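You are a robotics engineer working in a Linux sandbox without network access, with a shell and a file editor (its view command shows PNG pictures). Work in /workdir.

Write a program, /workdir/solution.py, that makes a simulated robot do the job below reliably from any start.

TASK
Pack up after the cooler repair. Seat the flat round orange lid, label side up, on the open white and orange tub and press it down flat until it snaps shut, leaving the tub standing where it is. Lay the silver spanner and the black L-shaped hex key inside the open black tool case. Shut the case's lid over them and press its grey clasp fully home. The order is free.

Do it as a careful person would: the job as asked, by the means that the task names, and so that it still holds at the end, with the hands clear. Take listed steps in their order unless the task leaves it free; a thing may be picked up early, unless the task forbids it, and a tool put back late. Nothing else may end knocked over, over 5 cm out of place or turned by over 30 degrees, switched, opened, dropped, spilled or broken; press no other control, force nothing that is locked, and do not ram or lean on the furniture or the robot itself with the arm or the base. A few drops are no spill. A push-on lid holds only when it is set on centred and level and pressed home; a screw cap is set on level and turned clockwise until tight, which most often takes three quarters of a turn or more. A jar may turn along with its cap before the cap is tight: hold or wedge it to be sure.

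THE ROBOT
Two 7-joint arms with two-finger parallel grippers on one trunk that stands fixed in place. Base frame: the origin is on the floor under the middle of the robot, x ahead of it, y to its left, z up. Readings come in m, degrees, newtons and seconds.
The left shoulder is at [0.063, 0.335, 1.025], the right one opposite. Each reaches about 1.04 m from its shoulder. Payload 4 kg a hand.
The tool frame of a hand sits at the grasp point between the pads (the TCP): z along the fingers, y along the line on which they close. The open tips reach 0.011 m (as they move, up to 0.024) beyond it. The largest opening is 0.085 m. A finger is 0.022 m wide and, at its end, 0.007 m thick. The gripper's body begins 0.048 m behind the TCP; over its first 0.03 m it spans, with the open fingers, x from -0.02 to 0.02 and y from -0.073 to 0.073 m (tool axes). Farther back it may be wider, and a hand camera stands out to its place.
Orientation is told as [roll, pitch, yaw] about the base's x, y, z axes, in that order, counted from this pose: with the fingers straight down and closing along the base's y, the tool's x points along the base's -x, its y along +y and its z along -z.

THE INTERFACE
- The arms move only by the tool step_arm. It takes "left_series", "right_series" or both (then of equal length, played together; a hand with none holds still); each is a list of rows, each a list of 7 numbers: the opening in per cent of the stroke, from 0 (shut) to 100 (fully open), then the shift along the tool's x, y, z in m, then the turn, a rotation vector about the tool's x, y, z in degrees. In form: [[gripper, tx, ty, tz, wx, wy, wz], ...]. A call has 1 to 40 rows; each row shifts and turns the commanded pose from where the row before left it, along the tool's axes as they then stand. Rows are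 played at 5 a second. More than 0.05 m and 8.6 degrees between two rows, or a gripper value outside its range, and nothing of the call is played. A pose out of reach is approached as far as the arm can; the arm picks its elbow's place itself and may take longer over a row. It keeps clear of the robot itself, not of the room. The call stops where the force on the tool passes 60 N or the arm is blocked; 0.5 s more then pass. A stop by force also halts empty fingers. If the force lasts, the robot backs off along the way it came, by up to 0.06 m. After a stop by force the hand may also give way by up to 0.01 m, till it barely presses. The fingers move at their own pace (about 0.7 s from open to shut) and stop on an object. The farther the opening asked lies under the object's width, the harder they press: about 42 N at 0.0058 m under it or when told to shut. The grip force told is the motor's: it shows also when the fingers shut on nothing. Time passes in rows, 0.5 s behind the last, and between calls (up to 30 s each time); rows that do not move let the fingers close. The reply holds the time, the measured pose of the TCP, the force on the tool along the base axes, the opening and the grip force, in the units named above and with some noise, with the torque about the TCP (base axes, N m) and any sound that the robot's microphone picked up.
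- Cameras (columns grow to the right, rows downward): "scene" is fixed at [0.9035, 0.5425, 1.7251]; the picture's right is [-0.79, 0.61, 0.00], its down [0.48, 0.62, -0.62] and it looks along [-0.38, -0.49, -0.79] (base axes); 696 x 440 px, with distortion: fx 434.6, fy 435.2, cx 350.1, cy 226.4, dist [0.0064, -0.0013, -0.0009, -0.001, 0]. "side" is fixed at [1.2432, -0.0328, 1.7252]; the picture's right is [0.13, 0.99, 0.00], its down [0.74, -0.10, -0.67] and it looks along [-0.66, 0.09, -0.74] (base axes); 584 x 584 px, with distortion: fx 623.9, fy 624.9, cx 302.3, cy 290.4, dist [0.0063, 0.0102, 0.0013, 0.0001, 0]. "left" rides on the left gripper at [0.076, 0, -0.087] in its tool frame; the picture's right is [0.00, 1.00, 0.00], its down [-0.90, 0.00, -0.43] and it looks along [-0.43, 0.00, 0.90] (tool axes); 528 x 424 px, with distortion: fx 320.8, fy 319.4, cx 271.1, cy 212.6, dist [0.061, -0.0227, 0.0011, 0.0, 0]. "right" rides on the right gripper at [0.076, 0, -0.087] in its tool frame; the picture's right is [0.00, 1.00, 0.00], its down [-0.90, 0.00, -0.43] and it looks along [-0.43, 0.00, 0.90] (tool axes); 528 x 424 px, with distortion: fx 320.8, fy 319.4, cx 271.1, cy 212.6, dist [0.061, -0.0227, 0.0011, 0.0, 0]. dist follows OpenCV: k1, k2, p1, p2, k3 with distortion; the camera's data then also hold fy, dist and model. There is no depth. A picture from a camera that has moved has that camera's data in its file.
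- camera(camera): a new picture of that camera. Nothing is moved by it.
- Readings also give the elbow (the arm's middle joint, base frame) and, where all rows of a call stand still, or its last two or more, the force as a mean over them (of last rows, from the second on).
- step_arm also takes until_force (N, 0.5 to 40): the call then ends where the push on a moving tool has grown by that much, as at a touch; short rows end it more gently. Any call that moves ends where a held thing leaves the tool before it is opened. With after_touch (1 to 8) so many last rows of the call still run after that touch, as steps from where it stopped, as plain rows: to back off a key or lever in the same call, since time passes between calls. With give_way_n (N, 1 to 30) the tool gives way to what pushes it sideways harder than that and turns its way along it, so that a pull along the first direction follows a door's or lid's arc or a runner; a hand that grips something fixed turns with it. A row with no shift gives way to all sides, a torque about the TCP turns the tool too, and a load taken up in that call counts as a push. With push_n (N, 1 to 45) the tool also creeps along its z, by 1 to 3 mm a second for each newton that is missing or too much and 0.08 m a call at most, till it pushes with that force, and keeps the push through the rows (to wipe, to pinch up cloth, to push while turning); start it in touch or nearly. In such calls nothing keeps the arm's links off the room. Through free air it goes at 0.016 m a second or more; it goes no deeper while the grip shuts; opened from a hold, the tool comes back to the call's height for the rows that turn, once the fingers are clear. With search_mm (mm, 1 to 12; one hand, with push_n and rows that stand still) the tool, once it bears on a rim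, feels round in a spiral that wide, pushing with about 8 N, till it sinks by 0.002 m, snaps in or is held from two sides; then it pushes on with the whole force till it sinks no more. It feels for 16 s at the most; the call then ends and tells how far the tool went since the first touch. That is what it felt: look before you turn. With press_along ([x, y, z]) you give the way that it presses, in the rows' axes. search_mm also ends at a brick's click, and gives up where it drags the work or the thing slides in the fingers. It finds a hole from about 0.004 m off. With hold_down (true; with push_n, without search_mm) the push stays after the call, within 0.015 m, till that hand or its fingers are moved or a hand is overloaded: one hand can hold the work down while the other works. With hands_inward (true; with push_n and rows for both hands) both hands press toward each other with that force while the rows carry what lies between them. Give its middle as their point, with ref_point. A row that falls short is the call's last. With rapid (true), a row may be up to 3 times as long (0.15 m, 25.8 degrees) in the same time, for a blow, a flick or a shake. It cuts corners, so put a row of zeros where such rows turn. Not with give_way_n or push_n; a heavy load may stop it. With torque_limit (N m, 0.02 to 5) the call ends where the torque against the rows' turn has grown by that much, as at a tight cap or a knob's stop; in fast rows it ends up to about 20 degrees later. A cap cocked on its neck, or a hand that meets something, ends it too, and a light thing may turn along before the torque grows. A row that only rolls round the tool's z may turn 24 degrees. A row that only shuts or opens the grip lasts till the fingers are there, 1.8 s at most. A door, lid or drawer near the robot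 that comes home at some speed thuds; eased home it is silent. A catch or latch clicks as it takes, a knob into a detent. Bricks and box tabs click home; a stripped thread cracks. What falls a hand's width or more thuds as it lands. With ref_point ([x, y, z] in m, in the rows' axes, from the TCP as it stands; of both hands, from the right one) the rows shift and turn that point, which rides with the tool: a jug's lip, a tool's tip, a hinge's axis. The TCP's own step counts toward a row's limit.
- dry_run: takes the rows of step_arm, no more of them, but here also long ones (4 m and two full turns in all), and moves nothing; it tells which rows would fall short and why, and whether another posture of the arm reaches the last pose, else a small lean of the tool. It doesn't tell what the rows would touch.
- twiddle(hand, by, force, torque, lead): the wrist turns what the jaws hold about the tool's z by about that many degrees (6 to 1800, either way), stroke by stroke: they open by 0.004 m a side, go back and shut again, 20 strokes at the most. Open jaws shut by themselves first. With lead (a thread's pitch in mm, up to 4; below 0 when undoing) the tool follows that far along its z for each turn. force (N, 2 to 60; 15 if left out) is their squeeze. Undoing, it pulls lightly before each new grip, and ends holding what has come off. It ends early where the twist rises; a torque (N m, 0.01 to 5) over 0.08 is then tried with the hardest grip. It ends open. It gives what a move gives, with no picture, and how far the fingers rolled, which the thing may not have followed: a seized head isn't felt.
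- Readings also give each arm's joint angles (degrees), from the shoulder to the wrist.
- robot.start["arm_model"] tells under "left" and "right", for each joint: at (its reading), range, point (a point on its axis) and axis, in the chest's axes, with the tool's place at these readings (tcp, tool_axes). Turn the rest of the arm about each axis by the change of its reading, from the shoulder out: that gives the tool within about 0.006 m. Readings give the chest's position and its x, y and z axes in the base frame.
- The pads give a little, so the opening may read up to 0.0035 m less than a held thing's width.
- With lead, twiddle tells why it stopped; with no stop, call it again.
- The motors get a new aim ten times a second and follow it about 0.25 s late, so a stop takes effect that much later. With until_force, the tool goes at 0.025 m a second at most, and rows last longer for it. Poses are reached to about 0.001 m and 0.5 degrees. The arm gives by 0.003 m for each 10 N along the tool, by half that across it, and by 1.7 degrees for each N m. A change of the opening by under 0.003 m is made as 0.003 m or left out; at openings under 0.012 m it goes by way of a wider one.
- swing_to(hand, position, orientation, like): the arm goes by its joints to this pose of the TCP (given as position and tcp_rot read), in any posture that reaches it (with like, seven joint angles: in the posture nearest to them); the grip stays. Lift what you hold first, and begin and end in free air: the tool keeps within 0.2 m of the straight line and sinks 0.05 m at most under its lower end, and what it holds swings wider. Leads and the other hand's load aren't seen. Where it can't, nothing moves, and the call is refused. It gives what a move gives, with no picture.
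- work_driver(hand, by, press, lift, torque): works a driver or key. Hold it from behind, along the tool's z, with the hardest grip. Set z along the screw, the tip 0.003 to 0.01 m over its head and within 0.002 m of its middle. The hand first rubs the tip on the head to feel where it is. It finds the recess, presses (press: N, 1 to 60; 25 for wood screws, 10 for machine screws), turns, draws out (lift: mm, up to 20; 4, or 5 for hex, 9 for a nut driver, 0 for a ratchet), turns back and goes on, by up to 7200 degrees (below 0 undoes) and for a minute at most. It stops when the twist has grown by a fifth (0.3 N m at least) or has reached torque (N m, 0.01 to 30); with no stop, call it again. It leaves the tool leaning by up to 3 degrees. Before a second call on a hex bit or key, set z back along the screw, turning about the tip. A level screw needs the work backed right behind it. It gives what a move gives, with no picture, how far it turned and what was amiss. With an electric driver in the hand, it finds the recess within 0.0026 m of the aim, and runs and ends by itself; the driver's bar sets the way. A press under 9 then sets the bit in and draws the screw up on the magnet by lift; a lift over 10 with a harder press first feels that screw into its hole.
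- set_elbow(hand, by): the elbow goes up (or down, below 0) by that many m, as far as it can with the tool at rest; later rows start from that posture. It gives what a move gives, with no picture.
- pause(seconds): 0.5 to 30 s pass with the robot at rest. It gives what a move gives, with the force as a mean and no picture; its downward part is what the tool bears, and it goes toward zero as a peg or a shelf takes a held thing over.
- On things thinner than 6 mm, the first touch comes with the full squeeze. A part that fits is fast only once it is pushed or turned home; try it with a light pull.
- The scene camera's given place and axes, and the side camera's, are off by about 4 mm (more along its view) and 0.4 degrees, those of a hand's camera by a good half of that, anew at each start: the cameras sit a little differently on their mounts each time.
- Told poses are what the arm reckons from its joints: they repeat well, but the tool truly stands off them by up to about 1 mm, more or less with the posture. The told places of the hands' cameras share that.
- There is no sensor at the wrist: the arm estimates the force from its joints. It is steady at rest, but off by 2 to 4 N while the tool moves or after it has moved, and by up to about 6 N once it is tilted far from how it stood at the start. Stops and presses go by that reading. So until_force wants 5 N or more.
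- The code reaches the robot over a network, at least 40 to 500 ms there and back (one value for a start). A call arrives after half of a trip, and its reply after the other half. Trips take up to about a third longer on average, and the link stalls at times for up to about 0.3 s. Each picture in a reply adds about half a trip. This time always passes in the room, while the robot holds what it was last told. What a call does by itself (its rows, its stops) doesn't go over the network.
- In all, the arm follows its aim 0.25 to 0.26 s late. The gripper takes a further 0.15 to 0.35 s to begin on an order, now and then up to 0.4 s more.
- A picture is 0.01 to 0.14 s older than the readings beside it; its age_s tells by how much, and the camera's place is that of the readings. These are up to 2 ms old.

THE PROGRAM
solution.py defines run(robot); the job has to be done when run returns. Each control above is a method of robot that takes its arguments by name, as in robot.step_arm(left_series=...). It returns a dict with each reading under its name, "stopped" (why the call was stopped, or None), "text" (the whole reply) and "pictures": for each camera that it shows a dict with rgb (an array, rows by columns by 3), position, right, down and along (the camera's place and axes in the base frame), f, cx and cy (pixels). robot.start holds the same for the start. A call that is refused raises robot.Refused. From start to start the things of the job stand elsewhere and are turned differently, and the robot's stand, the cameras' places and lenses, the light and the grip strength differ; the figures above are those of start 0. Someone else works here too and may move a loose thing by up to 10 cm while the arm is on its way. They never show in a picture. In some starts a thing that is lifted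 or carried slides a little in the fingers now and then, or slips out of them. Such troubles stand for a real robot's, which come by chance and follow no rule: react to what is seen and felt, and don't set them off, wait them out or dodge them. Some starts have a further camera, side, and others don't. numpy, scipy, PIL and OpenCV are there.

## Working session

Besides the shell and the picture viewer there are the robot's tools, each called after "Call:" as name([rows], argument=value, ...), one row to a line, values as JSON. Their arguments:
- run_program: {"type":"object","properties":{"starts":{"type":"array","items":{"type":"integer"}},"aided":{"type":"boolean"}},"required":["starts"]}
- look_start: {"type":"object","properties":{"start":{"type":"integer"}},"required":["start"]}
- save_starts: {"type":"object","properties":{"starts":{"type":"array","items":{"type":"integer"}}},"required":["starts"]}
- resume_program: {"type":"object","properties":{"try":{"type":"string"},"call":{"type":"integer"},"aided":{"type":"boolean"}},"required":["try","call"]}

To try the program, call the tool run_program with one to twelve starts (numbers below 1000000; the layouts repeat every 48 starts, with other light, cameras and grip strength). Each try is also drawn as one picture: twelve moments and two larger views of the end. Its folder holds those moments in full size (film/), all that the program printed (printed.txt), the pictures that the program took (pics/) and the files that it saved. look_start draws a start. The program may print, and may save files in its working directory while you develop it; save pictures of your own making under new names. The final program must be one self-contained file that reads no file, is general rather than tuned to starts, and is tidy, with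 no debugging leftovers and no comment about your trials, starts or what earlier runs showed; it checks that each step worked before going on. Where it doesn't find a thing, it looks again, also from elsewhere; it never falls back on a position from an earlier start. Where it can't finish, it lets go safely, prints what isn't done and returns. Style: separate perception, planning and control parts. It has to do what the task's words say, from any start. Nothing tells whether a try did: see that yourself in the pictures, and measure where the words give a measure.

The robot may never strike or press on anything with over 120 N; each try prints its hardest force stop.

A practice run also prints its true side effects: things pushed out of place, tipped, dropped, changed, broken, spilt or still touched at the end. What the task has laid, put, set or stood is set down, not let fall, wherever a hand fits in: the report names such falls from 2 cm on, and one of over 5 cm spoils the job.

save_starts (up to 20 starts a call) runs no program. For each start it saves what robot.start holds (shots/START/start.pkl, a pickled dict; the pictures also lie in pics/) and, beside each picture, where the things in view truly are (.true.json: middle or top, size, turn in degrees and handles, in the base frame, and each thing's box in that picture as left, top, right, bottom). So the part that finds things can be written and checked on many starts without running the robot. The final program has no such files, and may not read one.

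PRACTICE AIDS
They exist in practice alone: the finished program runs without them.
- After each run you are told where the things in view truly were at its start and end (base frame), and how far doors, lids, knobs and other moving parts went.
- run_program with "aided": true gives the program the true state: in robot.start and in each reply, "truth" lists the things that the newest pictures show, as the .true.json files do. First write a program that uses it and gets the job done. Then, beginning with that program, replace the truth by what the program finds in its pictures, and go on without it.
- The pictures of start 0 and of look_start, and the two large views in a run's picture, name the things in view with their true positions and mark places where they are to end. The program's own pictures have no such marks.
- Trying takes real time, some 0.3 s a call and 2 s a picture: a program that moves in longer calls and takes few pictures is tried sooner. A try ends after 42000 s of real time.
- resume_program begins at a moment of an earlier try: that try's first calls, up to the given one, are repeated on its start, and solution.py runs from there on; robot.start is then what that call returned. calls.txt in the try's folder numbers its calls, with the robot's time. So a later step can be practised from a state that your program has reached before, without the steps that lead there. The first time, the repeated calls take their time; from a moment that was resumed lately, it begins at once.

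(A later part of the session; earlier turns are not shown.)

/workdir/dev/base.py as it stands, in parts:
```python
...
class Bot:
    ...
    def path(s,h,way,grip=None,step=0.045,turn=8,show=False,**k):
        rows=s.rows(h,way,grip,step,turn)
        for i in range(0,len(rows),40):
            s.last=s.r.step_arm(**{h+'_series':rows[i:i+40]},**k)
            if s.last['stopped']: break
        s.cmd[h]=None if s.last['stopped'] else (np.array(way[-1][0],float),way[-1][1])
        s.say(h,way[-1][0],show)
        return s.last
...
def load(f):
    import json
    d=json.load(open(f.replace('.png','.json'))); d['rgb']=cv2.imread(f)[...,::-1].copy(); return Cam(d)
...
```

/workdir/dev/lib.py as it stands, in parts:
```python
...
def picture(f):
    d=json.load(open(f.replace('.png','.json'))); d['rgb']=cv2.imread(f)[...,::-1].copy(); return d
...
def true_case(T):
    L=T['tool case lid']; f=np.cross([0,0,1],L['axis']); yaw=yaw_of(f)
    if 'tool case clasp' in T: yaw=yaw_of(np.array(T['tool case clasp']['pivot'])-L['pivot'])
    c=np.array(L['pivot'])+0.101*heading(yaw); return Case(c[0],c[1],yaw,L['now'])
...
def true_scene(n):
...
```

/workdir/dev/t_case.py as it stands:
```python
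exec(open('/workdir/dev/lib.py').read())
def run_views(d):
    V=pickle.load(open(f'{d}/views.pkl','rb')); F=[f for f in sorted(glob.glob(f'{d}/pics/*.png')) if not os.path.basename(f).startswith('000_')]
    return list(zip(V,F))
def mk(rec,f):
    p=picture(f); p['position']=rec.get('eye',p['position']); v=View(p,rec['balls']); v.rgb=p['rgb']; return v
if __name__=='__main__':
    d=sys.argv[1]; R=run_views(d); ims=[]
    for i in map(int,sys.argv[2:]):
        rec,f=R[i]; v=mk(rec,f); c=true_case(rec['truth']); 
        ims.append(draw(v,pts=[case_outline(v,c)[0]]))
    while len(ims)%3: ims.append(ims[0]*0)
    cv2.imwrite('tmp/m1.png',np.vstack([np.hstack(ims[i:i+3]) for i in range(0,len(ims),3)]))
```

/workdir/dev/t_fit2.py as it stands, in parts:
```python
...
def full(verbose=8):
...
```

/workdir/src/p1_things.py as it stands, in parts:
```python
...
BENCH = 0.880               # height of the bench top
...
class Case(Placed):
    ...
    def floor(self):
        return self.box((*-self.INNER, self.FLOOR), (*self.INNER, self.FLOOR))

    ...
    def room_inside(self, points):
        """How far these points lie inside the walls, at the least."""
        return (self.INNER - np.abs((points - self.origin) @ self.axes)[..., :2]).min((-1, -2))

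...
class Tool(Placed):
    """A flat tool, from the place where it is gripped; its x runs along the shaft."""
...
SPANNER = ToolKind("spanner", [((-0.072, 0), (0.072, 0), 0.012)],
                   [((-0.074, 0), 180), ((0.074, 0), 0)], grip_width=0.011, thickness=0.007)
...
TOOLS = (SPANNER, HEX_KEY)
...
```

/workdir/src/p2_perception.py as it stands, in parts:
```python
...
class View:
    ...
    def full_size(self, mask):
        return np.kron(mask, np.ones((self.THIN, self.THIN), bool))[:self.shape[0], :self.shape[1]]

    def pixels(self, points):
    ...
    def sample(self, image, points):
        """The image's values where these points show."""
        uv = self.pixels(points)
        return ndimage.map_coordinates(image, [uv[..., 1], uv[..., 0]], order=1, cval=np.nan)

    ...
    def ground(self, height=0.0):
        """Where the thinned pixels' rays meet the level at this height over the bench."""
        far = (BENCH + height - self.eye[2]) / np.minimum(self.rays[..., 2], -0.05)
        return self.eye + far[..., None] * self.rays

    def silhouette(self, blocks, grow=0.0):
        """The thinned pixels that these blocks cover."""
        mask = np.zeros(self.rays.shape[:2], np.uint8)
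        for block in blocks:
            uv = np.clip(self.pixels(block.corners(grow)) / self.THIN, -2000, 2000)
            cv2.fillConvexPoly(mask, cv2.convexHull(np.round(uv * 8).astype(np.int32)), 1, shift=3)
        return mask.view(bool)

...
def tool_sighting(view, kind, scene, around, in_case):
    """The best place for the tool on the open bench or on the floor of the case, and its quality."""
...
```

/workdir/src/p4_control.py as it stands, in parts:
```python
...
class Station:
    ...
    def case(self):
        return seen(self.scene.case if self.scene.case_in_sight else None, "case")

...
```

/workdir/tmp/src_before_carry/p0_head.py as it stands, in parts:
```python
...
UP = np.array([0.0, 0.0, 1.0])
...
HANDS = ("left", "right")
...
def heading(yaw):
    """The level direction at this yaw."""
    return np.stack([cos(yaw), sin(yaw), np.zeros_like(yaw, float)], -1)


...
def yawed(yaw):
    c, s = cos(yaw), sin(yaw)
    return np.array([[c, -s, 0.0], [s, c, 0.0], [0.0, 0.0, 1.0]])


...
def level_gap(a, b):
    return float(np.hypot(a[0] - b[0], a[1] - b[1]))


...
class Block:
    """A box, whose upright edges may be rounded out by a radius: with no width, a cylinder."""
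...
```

View /workdir/runs/028_start9/film.png

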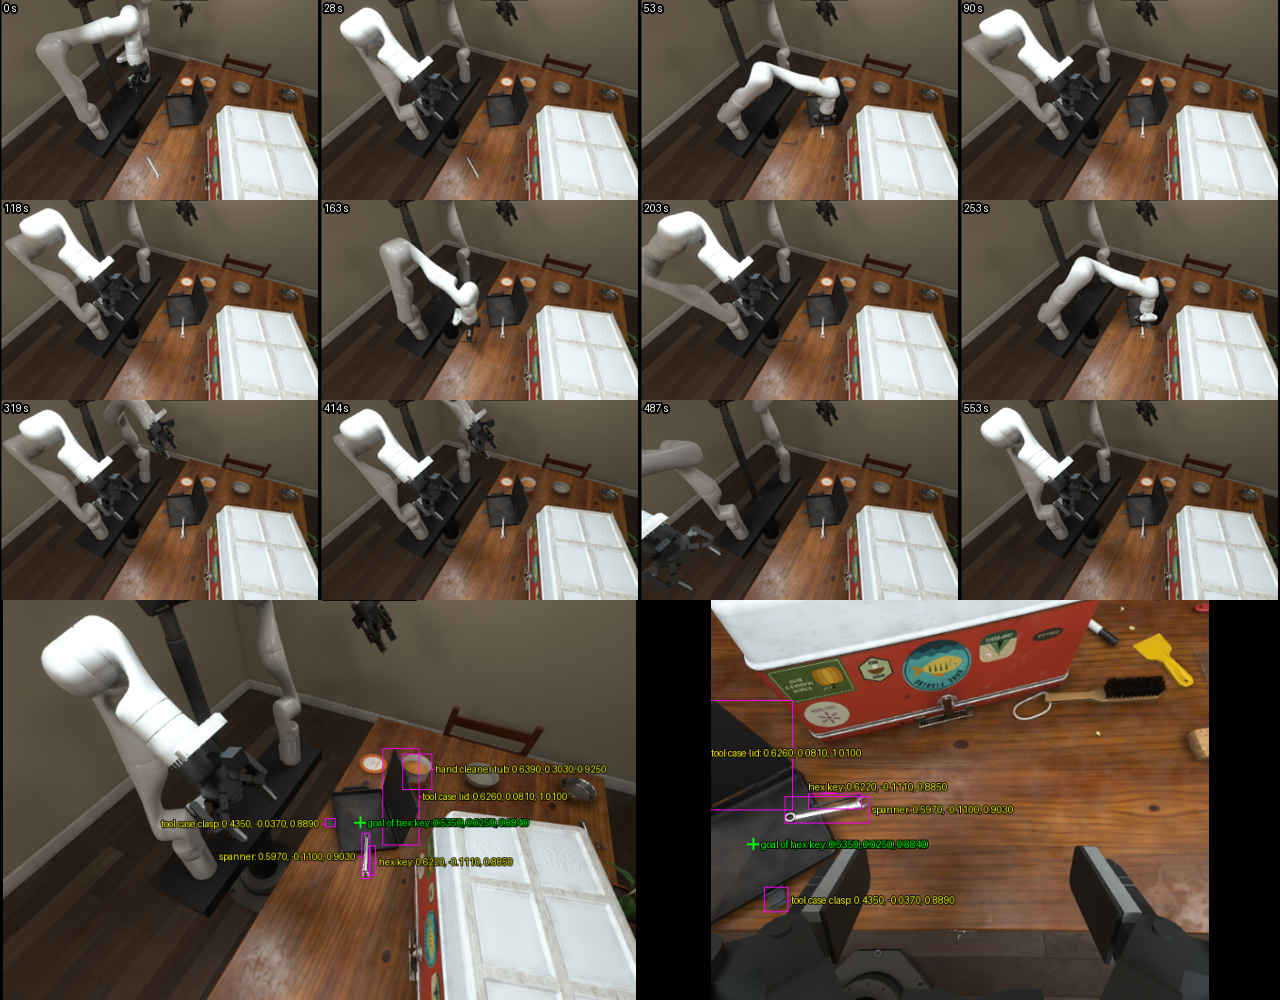

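```bash
cd /workdir && grep -v -E "find_(lid|tub|case|mount|clutter|bench|cooler)|park" runs/028_start9/trace.txt | cut -c1-230 | sed -n 1,125p; cat dev/t_show.py
```

```text
1 7 swing<travel<go r [0.44, -0.3804, 1.3498] F [0.6, 0.8, -1.4] w 0.0851    | eaner tub [[0.639 0.303 0.925] 69.0 0] | spanner [[0.53 -0.403 0.883] -30.0 1] | tool case [-148.0] | hex key [[0.441 -0.28 0.882] 17.0 0] |  case lid 
2 15 swing<travel<go l [0.4397, 0.3598, 1.3501] F [-1.6, 1.6, -0.1] w 0.0851   
3 VIEW 0 left survey 
4 VIEW 1 right survey 
5 20 move<travel<go l [0.4398, 0.001, 1.351] F [-1.6, 0.0, 1.1] w 0.0851   
6 VIEW 2 left survey 
7 24 move<travel<go l [0.4405, 0.3601, 1.3501] F [-2.1, 0.1, 1.2] w 0.0851   
      find_tool [ 0.5265 -0.4035] 149.5  0.4s
      find_tool [ 0.4495 -0.2932] 17.5  0.8s
8 VIEW 3 left glance 
9 VIEW 4 right glance 
      find_tool [ 0.527  -0.4037] 149.5  0.3s
      find_tool [ 0.4498 -0.2932] 16.8  0.7s
      plan_tool_transfer right 0.11 {'lean': 0, 'side': 1} 0.2s
10 36 move<travel<go r [0.5274, -0.4027, 1.0147] F [-0.4, 1.6, -0.9] w 0.0851    | ler latch [[0.804 -0.338 0.944] -0.0] | ging loop [[0.833 -0.513 0.883]]
11 VIEW 5 right pick_tool 
      find_tool [ 0.528 -0.402] 147.8  0.1s
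12 38 grip<pick_tool r [0.5275, -0.4033, 1.0141] F [-0.1, 1.4, -0.7] w 0.0304   
13 40 move<pick_tool r [0.5283, -0.4018, 0.9243] F [-1.1, -0.8, -0.1] w 0.0304    | case body [[0.523 0.038 0.893] -148.0 0]
14 42 feel<pick_tool r [0.5283, -0.4023, 0.9042] F [-0.4, 0.6, 0.4] w 0.0304   
15 43 pick_tool r [0.5285, -0.4023, 0.9036] F [-1.5, 0.5, 5.5] w 0.0304   
16 45 grip<pick_tool r [0.5293, -0.4018, 0.9046] F [-0.4, -0.2, 7.4] w 0.0115    | spanner [[0.531 -0.402 0.883] -31.0 1]
17 47 move<pick_tool r [0.5282, -0.4018, 0.953] F [0.3, -0.3, -2.1] w 0.0115    | spanner [[0.53 -0.402 0.932] -31.0 1]
18 VIEW 6 left check_case<case_has_moved<carry_tool 
19 51 move<carry_tool r [0.5919, -0.1065, 0.952] F [-0.8, -1.0, -1.7] w 0.0115    | spanner [[0.594 -0.107 0.931] -61.0 1] | ng handle [[0.901 0.003 0.942] -0.0] | ooler lid [[0.983 -0.285 0.895] -0.0] | ed cooler [[0.981 -0.286 1
20 VIEW 7 left check_case<case_has_moved<carry_tool  | spanner [[0.594 -0.106 0.932] -61.0 1]
21 53 grip r [0.5921, -0.1068, 0.9521] F [-1.4, -0.9, -1.2] w 0.0403    | spanner [[0.595 -0.11 0.903] -69.0 17]
22 56 grip<travel<go r [0.5921, -0.1067, 0.9521] F [-1.4, -0.9, -1.2] w 0.0851   
23 59 move<travel<go r [0.4395, -0.3799, 1.3501] F [0.7, -0.7, -1.9] w 0.0851   
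24 VIEW 8 left glance<carry_out 
25 VIEW 9 right glance<carry_out 
      find_tool [ 0.8495 -0.7317] 95.0  0.3s
      find_tool [ 0.449  -0.2932] 17.0  0.5s
      plan_tool_transfer None 0.0s
      plan_tool_transfer None 0.0s
26 67 move<travel<go r [0.7735, -0.6322, 1.006] F [1.2, 0.2, -0.5] w 0.0851    | nch brush [[0.858 -0.665 0.903] -86.0 0] | ing block [[0.75 -0.9 0.895] -80.0 0] |  spreader [[0.964 -0.838 0.884] 28.0 0] | arker pen [[1.063 -0.681
27 69 grip<free_tool<bring_within_reach r [0.7732, -0.6315, 1.0064] F [1.1, 0.8, -0.9] w 0.0   
28 71 move<come_down_on<free_tool r [0.8408, -0.6603, 0.9277] F [0.7, -1.1, -1.3] w 0.0    | nch brush [[0.869 -0.673 0.903] -87.0 0] | ging loop [[0.845 -0.522 0.883]]
29 73 feel<come_down_on<free_tool r [0.8408, -0.6603, 0.9179] F [1.1, 0.6, -0.4] w 0.0 stopped in row 7 (right hand): the force on the tool changed by as muc  
30 80 free_tool<bring_within_reach<stow_tool r [0.6896, -0.6052, 0.9031] F [8.6, -2.8, 12.1] w 0.0    | ging loop [[0.846 -0.522 0.883]]
31 82 move<free_tool<bring_within_reach r [0.6194, -0.5776, 0.9778] F [1.5, 1.6, -2.1] w 0.0   
32 83 move<free_tool<bring_within_reach r [0.6252, -0.578, 0.9906] F [0.6, 0.6, -2.8] w 0.0   
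33 85 grip<travel<go r [0.6251, -0.5787, 0.9913] F [0.0, 0.0, -1.6] w 0.0851   
34 90 move<travel<go r [0.4418, -0.3793, 1.3508] F [-0.6, 0.5, -2.4] w 0.0851   
35 90 move<travel<go r [0.4409, -0.3802, 1.3497] F [-0.3, -0.1, -2.9] w 0.0851   
36 VIEW 10 left glance<carry_out 
37 VIEW 11 right glance<carry_out 
      find_tool [ 0.4323 -0.2982] 17.5  0.3s
      find_tool [ 0.4495 -0.2935] 17.0  0.6s
      plan_tool_transfer right 0.00 {'lean': 0, 'side': 1} 0.8s
38 97 move<travel<go r [0.4313, -0.2986, 1.0134] F [1.2, -0.2, -0.1] w 0.0851   
39 VIEW 12 right pick_tool<transfer_tool<stow_tool 
      find_tool [ 0.4325 -0.2987] 17.8  0.1s
40 99 grip<pick_tool<transfer_tool r [0.4312, -0.2989, 1.014] F [0.9, -0.3, -0.5] w 0.0301   
41 101 move<pick_tool<transfer_tool r [0.4311, -0.2994, 0.9239] F [-0.5, 0.3, -0.8] w 0.0301   
42 103 feel<pick_tool<transfer_tool r [0.4315, -0.2997, 0.9037] F [0.1, 1.0, -1.2] w 0.0301   
43 104 pick_tool<transfer_tool<stow_tool r [0.4317, -0.2998, 0.9037] F [-2.3, 0.9, 7.0] w 0.0301   
44 106 grip<pick_tool<transfer_tool r [0.4329, -0.2993, 0.9041] F [-0.9, 1.4, 8.9] w 0.0061    | hex key [[0.441 -0.281 0.883] 18.0 0]
45 108 move<pick_tool<transfer_tool r [0.4318, -0.2996, 0.9514] F [-1.8, -1.3, -1.8] w 0.0061    | hex key [[0.44 -0.282 0.93] 18.0 0]
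      SETBACK 0 the spanner is not in the fingers
46 110 grip<withdraw<_traced_withdraw r [0.4317, -0.2996, 0.9513] F [-1.8, -1.3, -1.6] w 0.0208    | hex key [[0.432 -0.273 0.882] 24.0 0]
47 111 ease_off<withdraw<_traced_withdraw r [0.4313, -0.2993, 0.9861] F [-0.8, 0.4, -1.3] w 0.0208   
48 112 move<withdraw<_traced_withdraw r [0.4328, -0.298, 1.0152] F [0.2, 0.8, -1.2] w 0.0208   
49 115 grip<travel<go r [0.4328, -0.2982, 1.0147] F [0.0, 0.9, -1.2] w 0.0851   
50 118 move<travel<go r [0.4421, -0.3795, 1.3505] F [0.4, 1.0, -0.7] w 0.0851   
51 119 move<travel<go r [0.4396, -0.3797, 1.3504] F [0.6, 1.8, -2.5] w 0.0851   
52 VIEW 13 left glance<carry_out 
53 VIEW 14 right glance<carry_out 
      find_tool [ 0.424 -0.293] 24.5  0.3s
      find_tool [ 0.4423 -0.2852] 24.0  0.5s
      plan_tool_transfer right 0.50 {'lean': 0, 'side': -1} 2.3s
54 132 swing<travel<go r [0.4239, -0.2932, 1.0147] F [-0.5, 0.8, -1.0] w 0.0851   
55 VIEW 15 right pick_tool<transfer_tool<stow_tool 
      find_tool [ 0.4585 -0.2777] 24.8  0.1s
      SETBACK 1 the spanner is not where it was
56 138 move<travel<go r [0.4403, -0.38, 1.3501] F [0.9, 0.5, -1.6] w 0.0851   
57 VIEW 16 left glance<carry_out 
58 VIEW 17 right glance<carry_out 
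      find_tool [ 0.4263 -0.292 ] 25.5  0.3s
      find_tool [ 0.442 -0.285] 24.0  0.5s
      plan_tool_transfer right 0.71 {'lean': 22, 'side': -1} 2.0s
59 147 move<travel<go r [0.3896, -0.3092, 1.0091] F [-0.7, 0.4, -1.6] w 0.0851   
60 VIEW 18 right pick_tool<transfer_tool<stow_tool 
      find_tool [ 0.4498 -0.282 ] 24.0  0.1s
      SETBACK 2 the spanner is not where it was
61 153 move<travel<go r [0.4404, -0.3807, 1.3499] F [-0.4, 0.7, -2.6] w 0.0851   
62 VIEW 19 left glance<carry_out 
63 VIEW 20 right glance<carry_out 
      find_tool [ 0.4578 -0.278 ] 24.0  0.3s
      find_tool [ 0.442  -0.2852] 24.2  0.7s
      plan_tool_transfer right 0.74 {'lean': 0, 'side': -1} 2.4s
64 163 move<travel<go r [0.4573, -0.2781, 1.0142] F [0.3, -0.4, -0.9] w 0.0851   
65 VIEW 21 right pick_tool<transfer_tool<stow_tool 
      find_tool [ 0.4233 -0.2935] 24.5  0.1s
      SETBACK 3 the spanner is not where it was
66 168 move<travel<go r [0.4401, -0.3807, 1.3497] F [1.2, 0.2, -2.2] w 0.0851   
67 VIEW 22 left glance<carry_out 
68 VIEW 23 right glance<carry_out 
      find_tool [ 0.4258 -0.292 ] 24.8  0.3s
      find_tool [ 0.4423 -0.2852] 24.2  0.6s
      plan_tool_transfer right 0.75 {'lean': 0, 'side': 1} 2.0s
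69 176 move<travel<go r [0.4256, -0.2922, 1.0139] F [-1.2, -1.0, -1.3] w 0.0851   
70 VIEW 24 right pick_tool<transfer_tool<stow_tool 
      find_tool [ 0.4255 -0.2925] 24.8  0.1s
71 179 grip<pick_tool<transfer_tool r [0.4254, -0.2922, 1.0143] F [-1.0, -0.9, -1.6] w 0.0296   
72 180 move<pick_tool<transfer_tool r [0.4252, -0.2928, 0.924] F [-1.3, 0.5, -0.5] w 0.0296   
73 182 feel<pick_tool<transfer_tool r [0.4252, -0.2927, 0.9043] F [-2.7, 0.1, -0.1] w 0.0296   
74 184 pick_tool<transfer_tool<stow_tool r [0.4253, -0.2926, 0.9035] F [-3.8, -0.8, 8.0] w 0.0296   
75 186 grip<pick_tool<transfer_tool r [0.4263, -0.2926, 0.9042] F [-2.9, -0.6, 11.9] w 0.0061    | hex key [[0.433 -0.274 0.882] 24.0 0]
76 188 move<pick_tool<transfer_tool r [0.4254, -0.2928, 0.9522] F [-1.2, -1.0, -1.3] w 0.0061    | hex key [[0.432 -0.274 0.931] 24.0 0]
      SETBACK 4 the spanner is not in the fingers
77 189 grip<withdraw<_traced_withdraw r [0.4253, -0.2929, 0.9521] F [-1.3, -1.1, -1.0] w 0.0208    | hex key [[0.427 -0.269 0.882] 25.0 0]
78 191 ease_off<withdraw<_traced_withdraw r [0.4253, -0.2925, 0.9874] F [-0.3, -1.2, -2.5] w 0.0208   
79 192 move<withdraw<_traced_withdraw r [0.4255, -0.2922, 1.0145] F [-1.3, -0.3, -1.1] w 0.0208   
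80 194 grip<travel<go r [0.4256, -0.2924, 1.0141] F [-1.4, -0.4, -1.0] w 0.0851   
81 197 move<travel<go r [0.441, -0.3803, 1.3499] F [0.1, -0.1, -1.7] w 0.0851   
82 VIEW 25 left glance<carry_out 
83 VIEW 26 right glance<carry_out 
      find_tool [ 0.8603 -0.7427] 94.8  0.3s
      find_tool [ 0.4373 -0.2812] 24.8  0.6s
      plan_tool_transfer None 0.0s
      plan_tool_transfer None 0.0s
      SETBACK 5 no way to reach the spanner
84 VIEW 27 left glance 
85 VIEW 28 right glance 
exec(open('/workdir/dev/t_case.py').read().split("if __name__")[0])
ims=[]
for a in sys.argv[1:]:
    d,i=a.split(':'); rec,f=run_views('runs/'+d)[int(i)]; ims.append(cv2.imread(f))
ims=[cv2.resize(i,(528,424)) for i in ims]
while len(ims)%3: ims.append(ims[0]*0)
cv2.imwrite('tmp/m1.png',np.vstack([np.hstack(ims[i:i+3]) for i in range(0,len(ims),3)]))
```

```bash
cd /workdir && sed -n 1,30p dev/t_case.py; ls runs | tr '\n' ' '; grep -n "VIEW.*look_for" runs/028_start9/trace.txt | cut -c1-60; python3 dev/t_show.py 028_start9:8 028_start9:9 028_start9:33 028_start9:6 028_start9:7 028_start9:12
```

```text
exec(open('/workdir/dev/lib.py').read())
def run_views(d):
    V=pickle.load(open(f'{d}/views.pkl','rb')); F=[f for f in sorted(glob.glob(f'{d}/pics/*.png')) if not os.path.basename(f).startswith('000_')]
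    return list(zip(V,F))
def mk(rec,f):
    p=picture(f); p['position']=rec.get('eye',p['position']); v=View(p,rec['balls']); v.rgb=p['rgb']; return v
if __name__=='__main__':
    d=sys.argv[1]; R=run_views(d); ims=[]
    for i in map(int,sys.argv[2:]):
        rec,f=R[i]; v=mk(rec,f); c=true_case(rec['truth']); 
        ims.append(draw(v,pts=[case_outline(v,c)[0]]))
    while len(ims)%3: ims.append(ims[0]*0)
    cv2.imwrite('tmp/m1.png',np.vstack([np.hstack(ims[i:i+3]) for i in range(0,len(ims),3)]))
003_start1 004_start0 005_start0 006_start18 007_start18 008_start18 009_start0 010_start0 011_start0 012_start0 013_start0 014_start1 014_start18 014_start29 014_start9 015_start0 015_start1 015_start10 015_start11 015_start2 015_start3 015_start4 015_start5 015_start6 015_start7 015_start8 015_start9 016_start0 016_start7 017_start0 018_start0 019_start15 019_start4 020_start15 020_start3 021_start0 021_start1 021_start19 021_start8 022_start1 023_start0 024_start0 024_start1 024_start19 024_start8 025_start10 025_start2 025_start3 025_start4 025_start5 025_start6 025_start7 025_start9 026_start2 027_start2 027_start3 028_start9 243:120 VIEW 39 left look_for<stow_tool<<lambda> 
274:139 VIEW 49 right look_for<stow_tool<<lambda> 
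306:159 VIEW 59 right look_for<stow_tool<<lambda> 
341:181 VIEW 69 left look_for<stow_tool<<lambda> 
378:205 VIEW 79 left look_for<stow_tool<<lambda> 
413:228 VIEW 89 right look_for<stow_tool<<lambda> 
445:248 VIEW 99 right look_for<stow_tool<<lambda> 
```

View /workdir/tmp/m1.png

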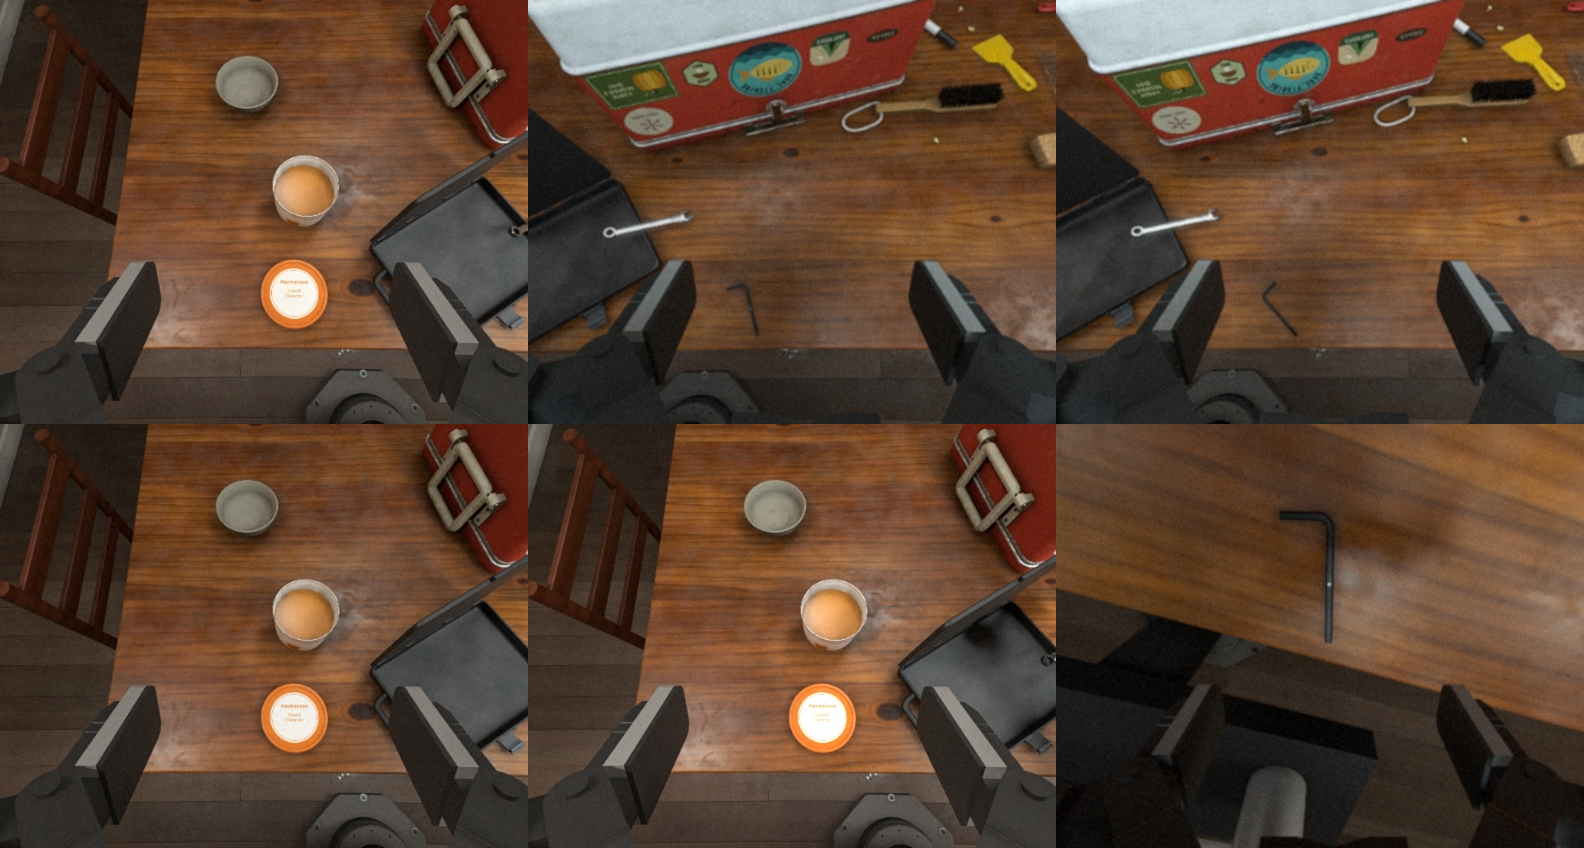

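```bash
cd /workdir && cat > dev/mk_toolset.py <<'E'
"""collects (view file, rec, scene, true tools) for views of the bench"""
exec(open('/workdir/dev/t_case.py').read().split("if __name__")[0])
out=[]
for d in sorted(glob.glob('runs/0[12]*')):
    if not os.path.exists(d+'/views.pkl'): continue
    try: R=run_views(d)
    except Exception as e: print(d,e); continue
    seen_keys=set()
    for i,(rec,f) in enumerate(R):
        T=rec.get('truth',{})
        if not all(k in T for k in('spanner','hex key','tool case lid')): continue
        if not any(w in rec['where'] for w in('glance','survey','pick_tool','stow_tool','look_','rake')): continue
        key=(tuple(np.round(rec.get('eye',picture(f)['position']),2)),str(T['spanner']['centre']),str(T['hex key']['centre']),T['tool case lid']['now'])
        if key in seen_keys or T['tool case lid']['now']<45: continue
        seen_keys.add(key); out.append((d,i,rec,f))
print(len(out)); pickle.dump(out,open('tmp/toolset.pkl','wb'))
from collections import Counter; print(Counter(o[0][5:] for o in out))
E
python3 dev/mk_toolset.py; python3 - <<'E'
import pickle
o=pickle.load(open('/workdir/tmp/toolset.pkl','rb'))[-1]; T=o[2]['truth']; print(T['spanner'],T['hex key'],list(T)); print([k for k in T if 'cooler' in k and print(T[k])])
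E
ls shots | tr '\n' ' '; cat dev/lay.py
```

```text
279
Counter({'027_start3': 38, '028_start9': 36, '024_start19': 25, '021_start8': 20, '016_start0': 19, '021_start1': 17, '021_start19': 16, '024_start0': 16, '026_start2': 16, '016_start7': 15, '021_start0': 13, '024_start1': 13, '024_start8': 13, '027_start2': 13, '019_start4': 3, '020_start15': 3, '020_start3': 3})
{'name': 'spanner', 'centre': [0.597, -0.11, 0.903], 'size': [0.148, 0.025, 0.008], 'yaw': -70.0, 'tilt': 17, 'foot_top_z': [0.877, 0.928], 'handles': [[0.597, -0.111, 0.903]]} {'name': 'hex key', 'centre': [0.622, -0.111, 0.885], 'size': [0.095, 0.036, 0.005], 'yaw': 114.0, 'tilt': 120, 'foot_top_z': [0.854, 0.916], 'handles': [[0.62, -0.126, 0.895]]} ['hand cleaner tub', 'spanner', 'tool case', 'hex key', 'tool case lid', 'tool case clasp', 'cooler latch', 'hanging loop', 'tool case body', 'plain end carrying handle', 'cooler lid', 'steel-belted cooler', 'lid', 'bench brush', 'sanding block', 'plastic spreader', 'marker pen', 'clear zip bag']
{'name': 'cooler latch', 'centre': [0.804, -0.338, 0.944], 'handles': [[0.8, -0.337, 0.966]], 'moves': 'turns', 'axis': [0.96, 0.28, 0.0], 'pivot': [0.808, -0.338, 0.94], 'now': -0.0, 'shut_open': [0.0, 90.0]}
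{'name': 'cooler lid', 'centre': [0.983, -0.285, 0.895], 'handles': [[0.8, -0.306, 0.888]], 'moves': 'turns', 'axis': [0.28, -0.96, 0.0], 'pivot': [1.149, -0.238, 0.91], 'now': -0.0, 'shut_open': [0.0, 100.0]}
{'name': 'steel-belted cooler', 'centre': [0.981, -0.286, 1.052], 'size': [0.611, 0.363, 0.284], 'yaw': -74.0, 'tilt': 180, 'foot_top_z': [0.911, 1.194]}
[]
0 1 10 11 12 13 14 15 16 17 18 19 2 20 21 22 23 24 25 26 27 28 29 3 30 31 32 33 34 35 4 5 6 7 8 9 import json,glob,numpy as np,pickle
def layout(n):
    T={}
    for f in sorted(glob.glob(f'/workdir/shots/{n}/pics/*.true.json')):
        for t in json.load(open(f))['things']:
            k=t['name']
            if k=='tool case' and 'top' not in t: k='case body'
            T.setdefault(k,t)
    return T
if __name__=='__main__':
  for n in range(36):
    T=layout(n); o=f'{n:2d} '
    for k in('spanner','hex key'):
        t=T.get(k)
        if not t: o+=' '*28; continue
        c=np.array(t['handles'][0]); d=c[:2]-[0.063,-0.335]; a=(t['yaw']-np.degrees(np.arctan2(d[1],d[0]))+90)%180-90
        o+=f"{k[:2]} {c[0]:.2f} {c[1]:5.2f} r={np.hypot(*d):.2f} a={a:3.0f} | "
    L=T.get('tool case lid'); C=T.get('tool case clasp')
    if L:
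        H=np.array(L['pivot']); ax=np.array(L['axis']); f=np.cross([0,0,1],ax); c=H+0.101*f
        o+=f"case {c[0]:.2f} {c[1]:5.2f} f={np.degrees(np.arctan2(f[1],f[0])):4.0f} {L['now']:.0f} | "
    t=T.get('hand cleaner tub'); o+=f"tub {t['centre'][:2]}" if t else ''
    t=T.get('lid'); o+=f" lid {t['centre'][:2]}" if t else ''
    print(o,[k for k in T if k not in('spanner','hex key','tool case lid','tool case clasp','hand cleaner tub','lid','tool case','case body')])
```

```bash
cd /workdir && cat > dev/t_tools.py <<'E'
"""true and false tool sightings over the recorded views; writes patches for a montage"""
exec(open('/workdir/dev/t_case.py').read().split("if __name__")[0])
S=pickle.load(open('tmp/toolset.pkl','rb')); part=int(sys.argv[1]); res=[]; scs={}
def true_tool(k,t):
    return np.array(t['centre'])
for d,i,rec,f in S[part::2]:
    n=int(d.split('start')[1])
    if n not in scs: scs[n]=true_scene(n)[1]
    sc=scs[n]; T=rec['truth']; sc.case=true_case(T); v=mk(rec,f)
    for k in TOOLS:
        t=T[k.name]; c=np.array(t['centre']); inside=sc.case.room_inside(c[None])>0
        for in_case in (False,True):
            if in_case and not v.silhouette([sc.case.floor()]).sum()>100: continue
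            here=(inside==in_case) and c[2]<BENCH+0.012 and c[2]>BENCH-0.01
            blk=Block(c,(0.085 if k is SPANNER else 0.06,0.03,0.01),yawed(t['yaw']))
            uv=v.pixels(np.array([c+s*0.06*heading(t['yaw']) for s in(-1,0,1)])); vis=np.isfinite(v.sample(v.warm,np.array([c+s*0.06*heading(t['yaw']) for s in(-1,0,1)]))).all()
            around=sc.case.origin if in_case else (None if 'glance' in rec['where'] or 'survey' in rec['where'] else v.ground()[v.rays.shape[0]//2,v.rays.shape[1]//2])
            if here and vis:
                tool,q=tool_sighting(v,k,sc,c,in_case)
                if tool: res.append(dict(d=d,i=i,kind=k.name,in_case=in_case,true=level_gap(tool.origin,c)<0.025,sought=True,q=q,tool=(*tool.origin[:2],tool.yaw,tool.mirrored,tool.level),far=np.linalg.norm(v.eye-c),where=rec['where'],cam=rec['camera']))
            w=copy.copy(v); m=v.full_size(v.silhouette([blk]))
            for a in('warm','tint','bright','pale'): setattr(w,a,np.where(m,np.nan,getattr(v,a)))
            tool,q=tool_sighting(w,k,sc,around,in_case)
            if tool: res.append(dict(d=d,i=i,kind=k.name,in_case=in_case,true=False,sought=False,q=q,tool=(*tool.origin[:2],tool.yaw,tool.mirrored,tool.level),far=np.linalg.norm(v.eye-tool.origin),where=rec['where'],cam=rec['camera']))
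pickle.dump(res,open(f'tmp/tools{part}.pkl','wb'))
E
cat > dev/t_tools2.py <<'E'
import pickle,numpy as np
R=sum((pickle.load(open(f'/workdir/tmp/tools{p}.pkl','rb')) for p in(0,1)),[])
for k in('spanner','hex key'):
  for ic in(False,True):
    for near in(True,False):
        X=[r for r in R if r['kind']==k and r['in_case']==ic and (r['far']<0.33)==near and r['cam'] in('left','right')]
        t=np.sort([r['q'] for r in X if r['true']]); f=np.sort([r['q'] for r in X if not r['true']])[::-1]; miss=sum(r['sought'] and not r['true'] for r in X)
        print(k,'case' if ic else 'bench','near' if near else 'far','| true',len(t),t[:8].round(2),'med %.2f'%(np.median(t) if len(t) else 0),'missed',miss,'| false',len(f),f[:8].round(2),'>0.65:',(f>0.65).sum())
E
time (python3 dev/t_tools.py 0 2>&1 | tail -3 & python3 dev/t_tools.py 1 2>&1 | tail -3; wait); python3 dev/t_tools2.py
```

```text
spanner bench near | true 20 [0.96 0.98 1.   1.   1.   1.   1.   1.  ] med 1.00 missed 0 | false 97 [0.83 0.83 0.81 0.81 0.81 0.79 0.78 0.78] >0.65: 34
spanner bench far | true 37 [0.57 0.62 0.89 0.89 0.97 0.97 0.97 0.98] med 1.00 missed 0 | false 176 [0.84 0.84 0.83 0.77 0.77 0.75 0.75 0.75] >0.65: 56
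spanner case near | true 30 [0.87 0.88 0.88 0.94 0.94 0.96 0.96 0.97] med 0.98 missed 0 | false 53 [0.38 0.37 0.34 0.31 0.3  0.29 0.27 0.26] >0.65: 0
spanner case far | true 43 [0.55 0.61 0.62 0.62 0.73 0.86 0.86 0.86] med 0.98 missed 15 | false 152 [0.71 0.59 0.53 0.53 0.52 0.51 0.51 0.49] >0.65: 1
hex key bench near | true 32 [0.94 0.95 0.96 0.96 0.97 0.97 0.98 0.98] med 0.99 missed 0 | false 92 [0.77 0.75 0.74 0.73 0.73 0.73 0.72 0.71] >0.65: 11
hex key bench far | true 69 [0.42 0.44 0.45 0.47 0.49 0.51 0.51 0.54] med 0.93 missed 2 | false 183 [0.78 0.78 0.78 0.67 0.67 0.66 0.66 0.65] >0.65: 9
hex key case near | true 12 [0.91 0.91 0.91 0.92 0.93 0.93 0.96 0.98] med 0.94 missed 0 | false 56 [0.68 0.64 0.61 0.6  0.55 0.54 0.53 0.52] >0.65: 1
hex key case far | true 13 [0.58 0.64 0.75 0.77 0.83 0.89 0.91 0.92] med 0.91 missed 5 | false 174 [0.63 0.58 0.56 0.55 0.51 0.51 0.51 0.5 ] >0.65: 0
real	1m45.491s
user	2m42.588s
sys	0m2.595s
```

```bash
cd /workdir && cat > dev/t_tools3.py <<'E'
exec(open('/workdir/dev/t_case.py').read().split("if __name__")[0])
R=sum((pickle.load(open(f'/workdir/tmp/tools{p}.pkl','rb')) for p in(0,1)),[]); R=[r for r in R if r['cam'] in HANDS]
X=sorted([r for r in R if eval(sys.argv[1])],key=lambda r:(r['kind'],r['in_case'],-r['q'])); print(len(X)); X=X[::max(1,-(-len(X)//60))]; ims=[]; C={}
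for r in X:
    if r['d'] not in C: C[r['d']]=run_views(r['d'])
    rec,f=C[r['d']][r['i']]; v=mk(rec,f); k={k.name:k for k in TOOLS}[r['kind']]; t=Tool(k,*r['tool'])
    g=np.stack(np.meshgrid(np.linspace(-0.1,0.1,150),np.linspace(-0.055,0.055,82)),-1); P=t.origin+g@t.axes[:,:2].T+UP*(t.level+0.003)
    im=np.nan_to_num(np.stack([v.sample(v.rgb[...,c].astype(float),P) for c in(2,1,0)],-1)); im[np.isnan(v.sample(v.warm,P))]*=(1,0.5,0.5); im=(255*(im/255)**0.7).astype(np.uint8).copy()
    cv2.putText(im,f"{r['kind'][0]}{'c'*r['in_case']} {r['q']:.2f} {r['d'][6:8]}_{r['d'].split('start')[1]}:{r['i']}",(1,10),0,0.36,(0,255,0)); ims.append(np.pad(im,((1,1),(1,1),(0,0))))
while len(ims)%10: ims.append(ims[0]*0)
cv2.imwrite('tmp/m1.png',np.vstack([np.hstack(ims[i:i+10]) for i in range(0,len(ims),10)]))
E
python3 dev/t_tools3.py "r['true'] and r['q']<0.88"; cp tmp/m1.png tmp/m2.png; python3 dev/t_tools3.py "not r['true'] and r['q']>0.64"; python3 -c "
import cv2,numpy as np
cv2.imwrite('/workdir/tmp/m1.png',np.vstack([cv2.imread('/workdir/tmp/m1.png'),np.full((10,1520,3),255,np.uint8),cv2.imread('/workdir/tmp/m2.png')]))"
```

```text
27
130
```

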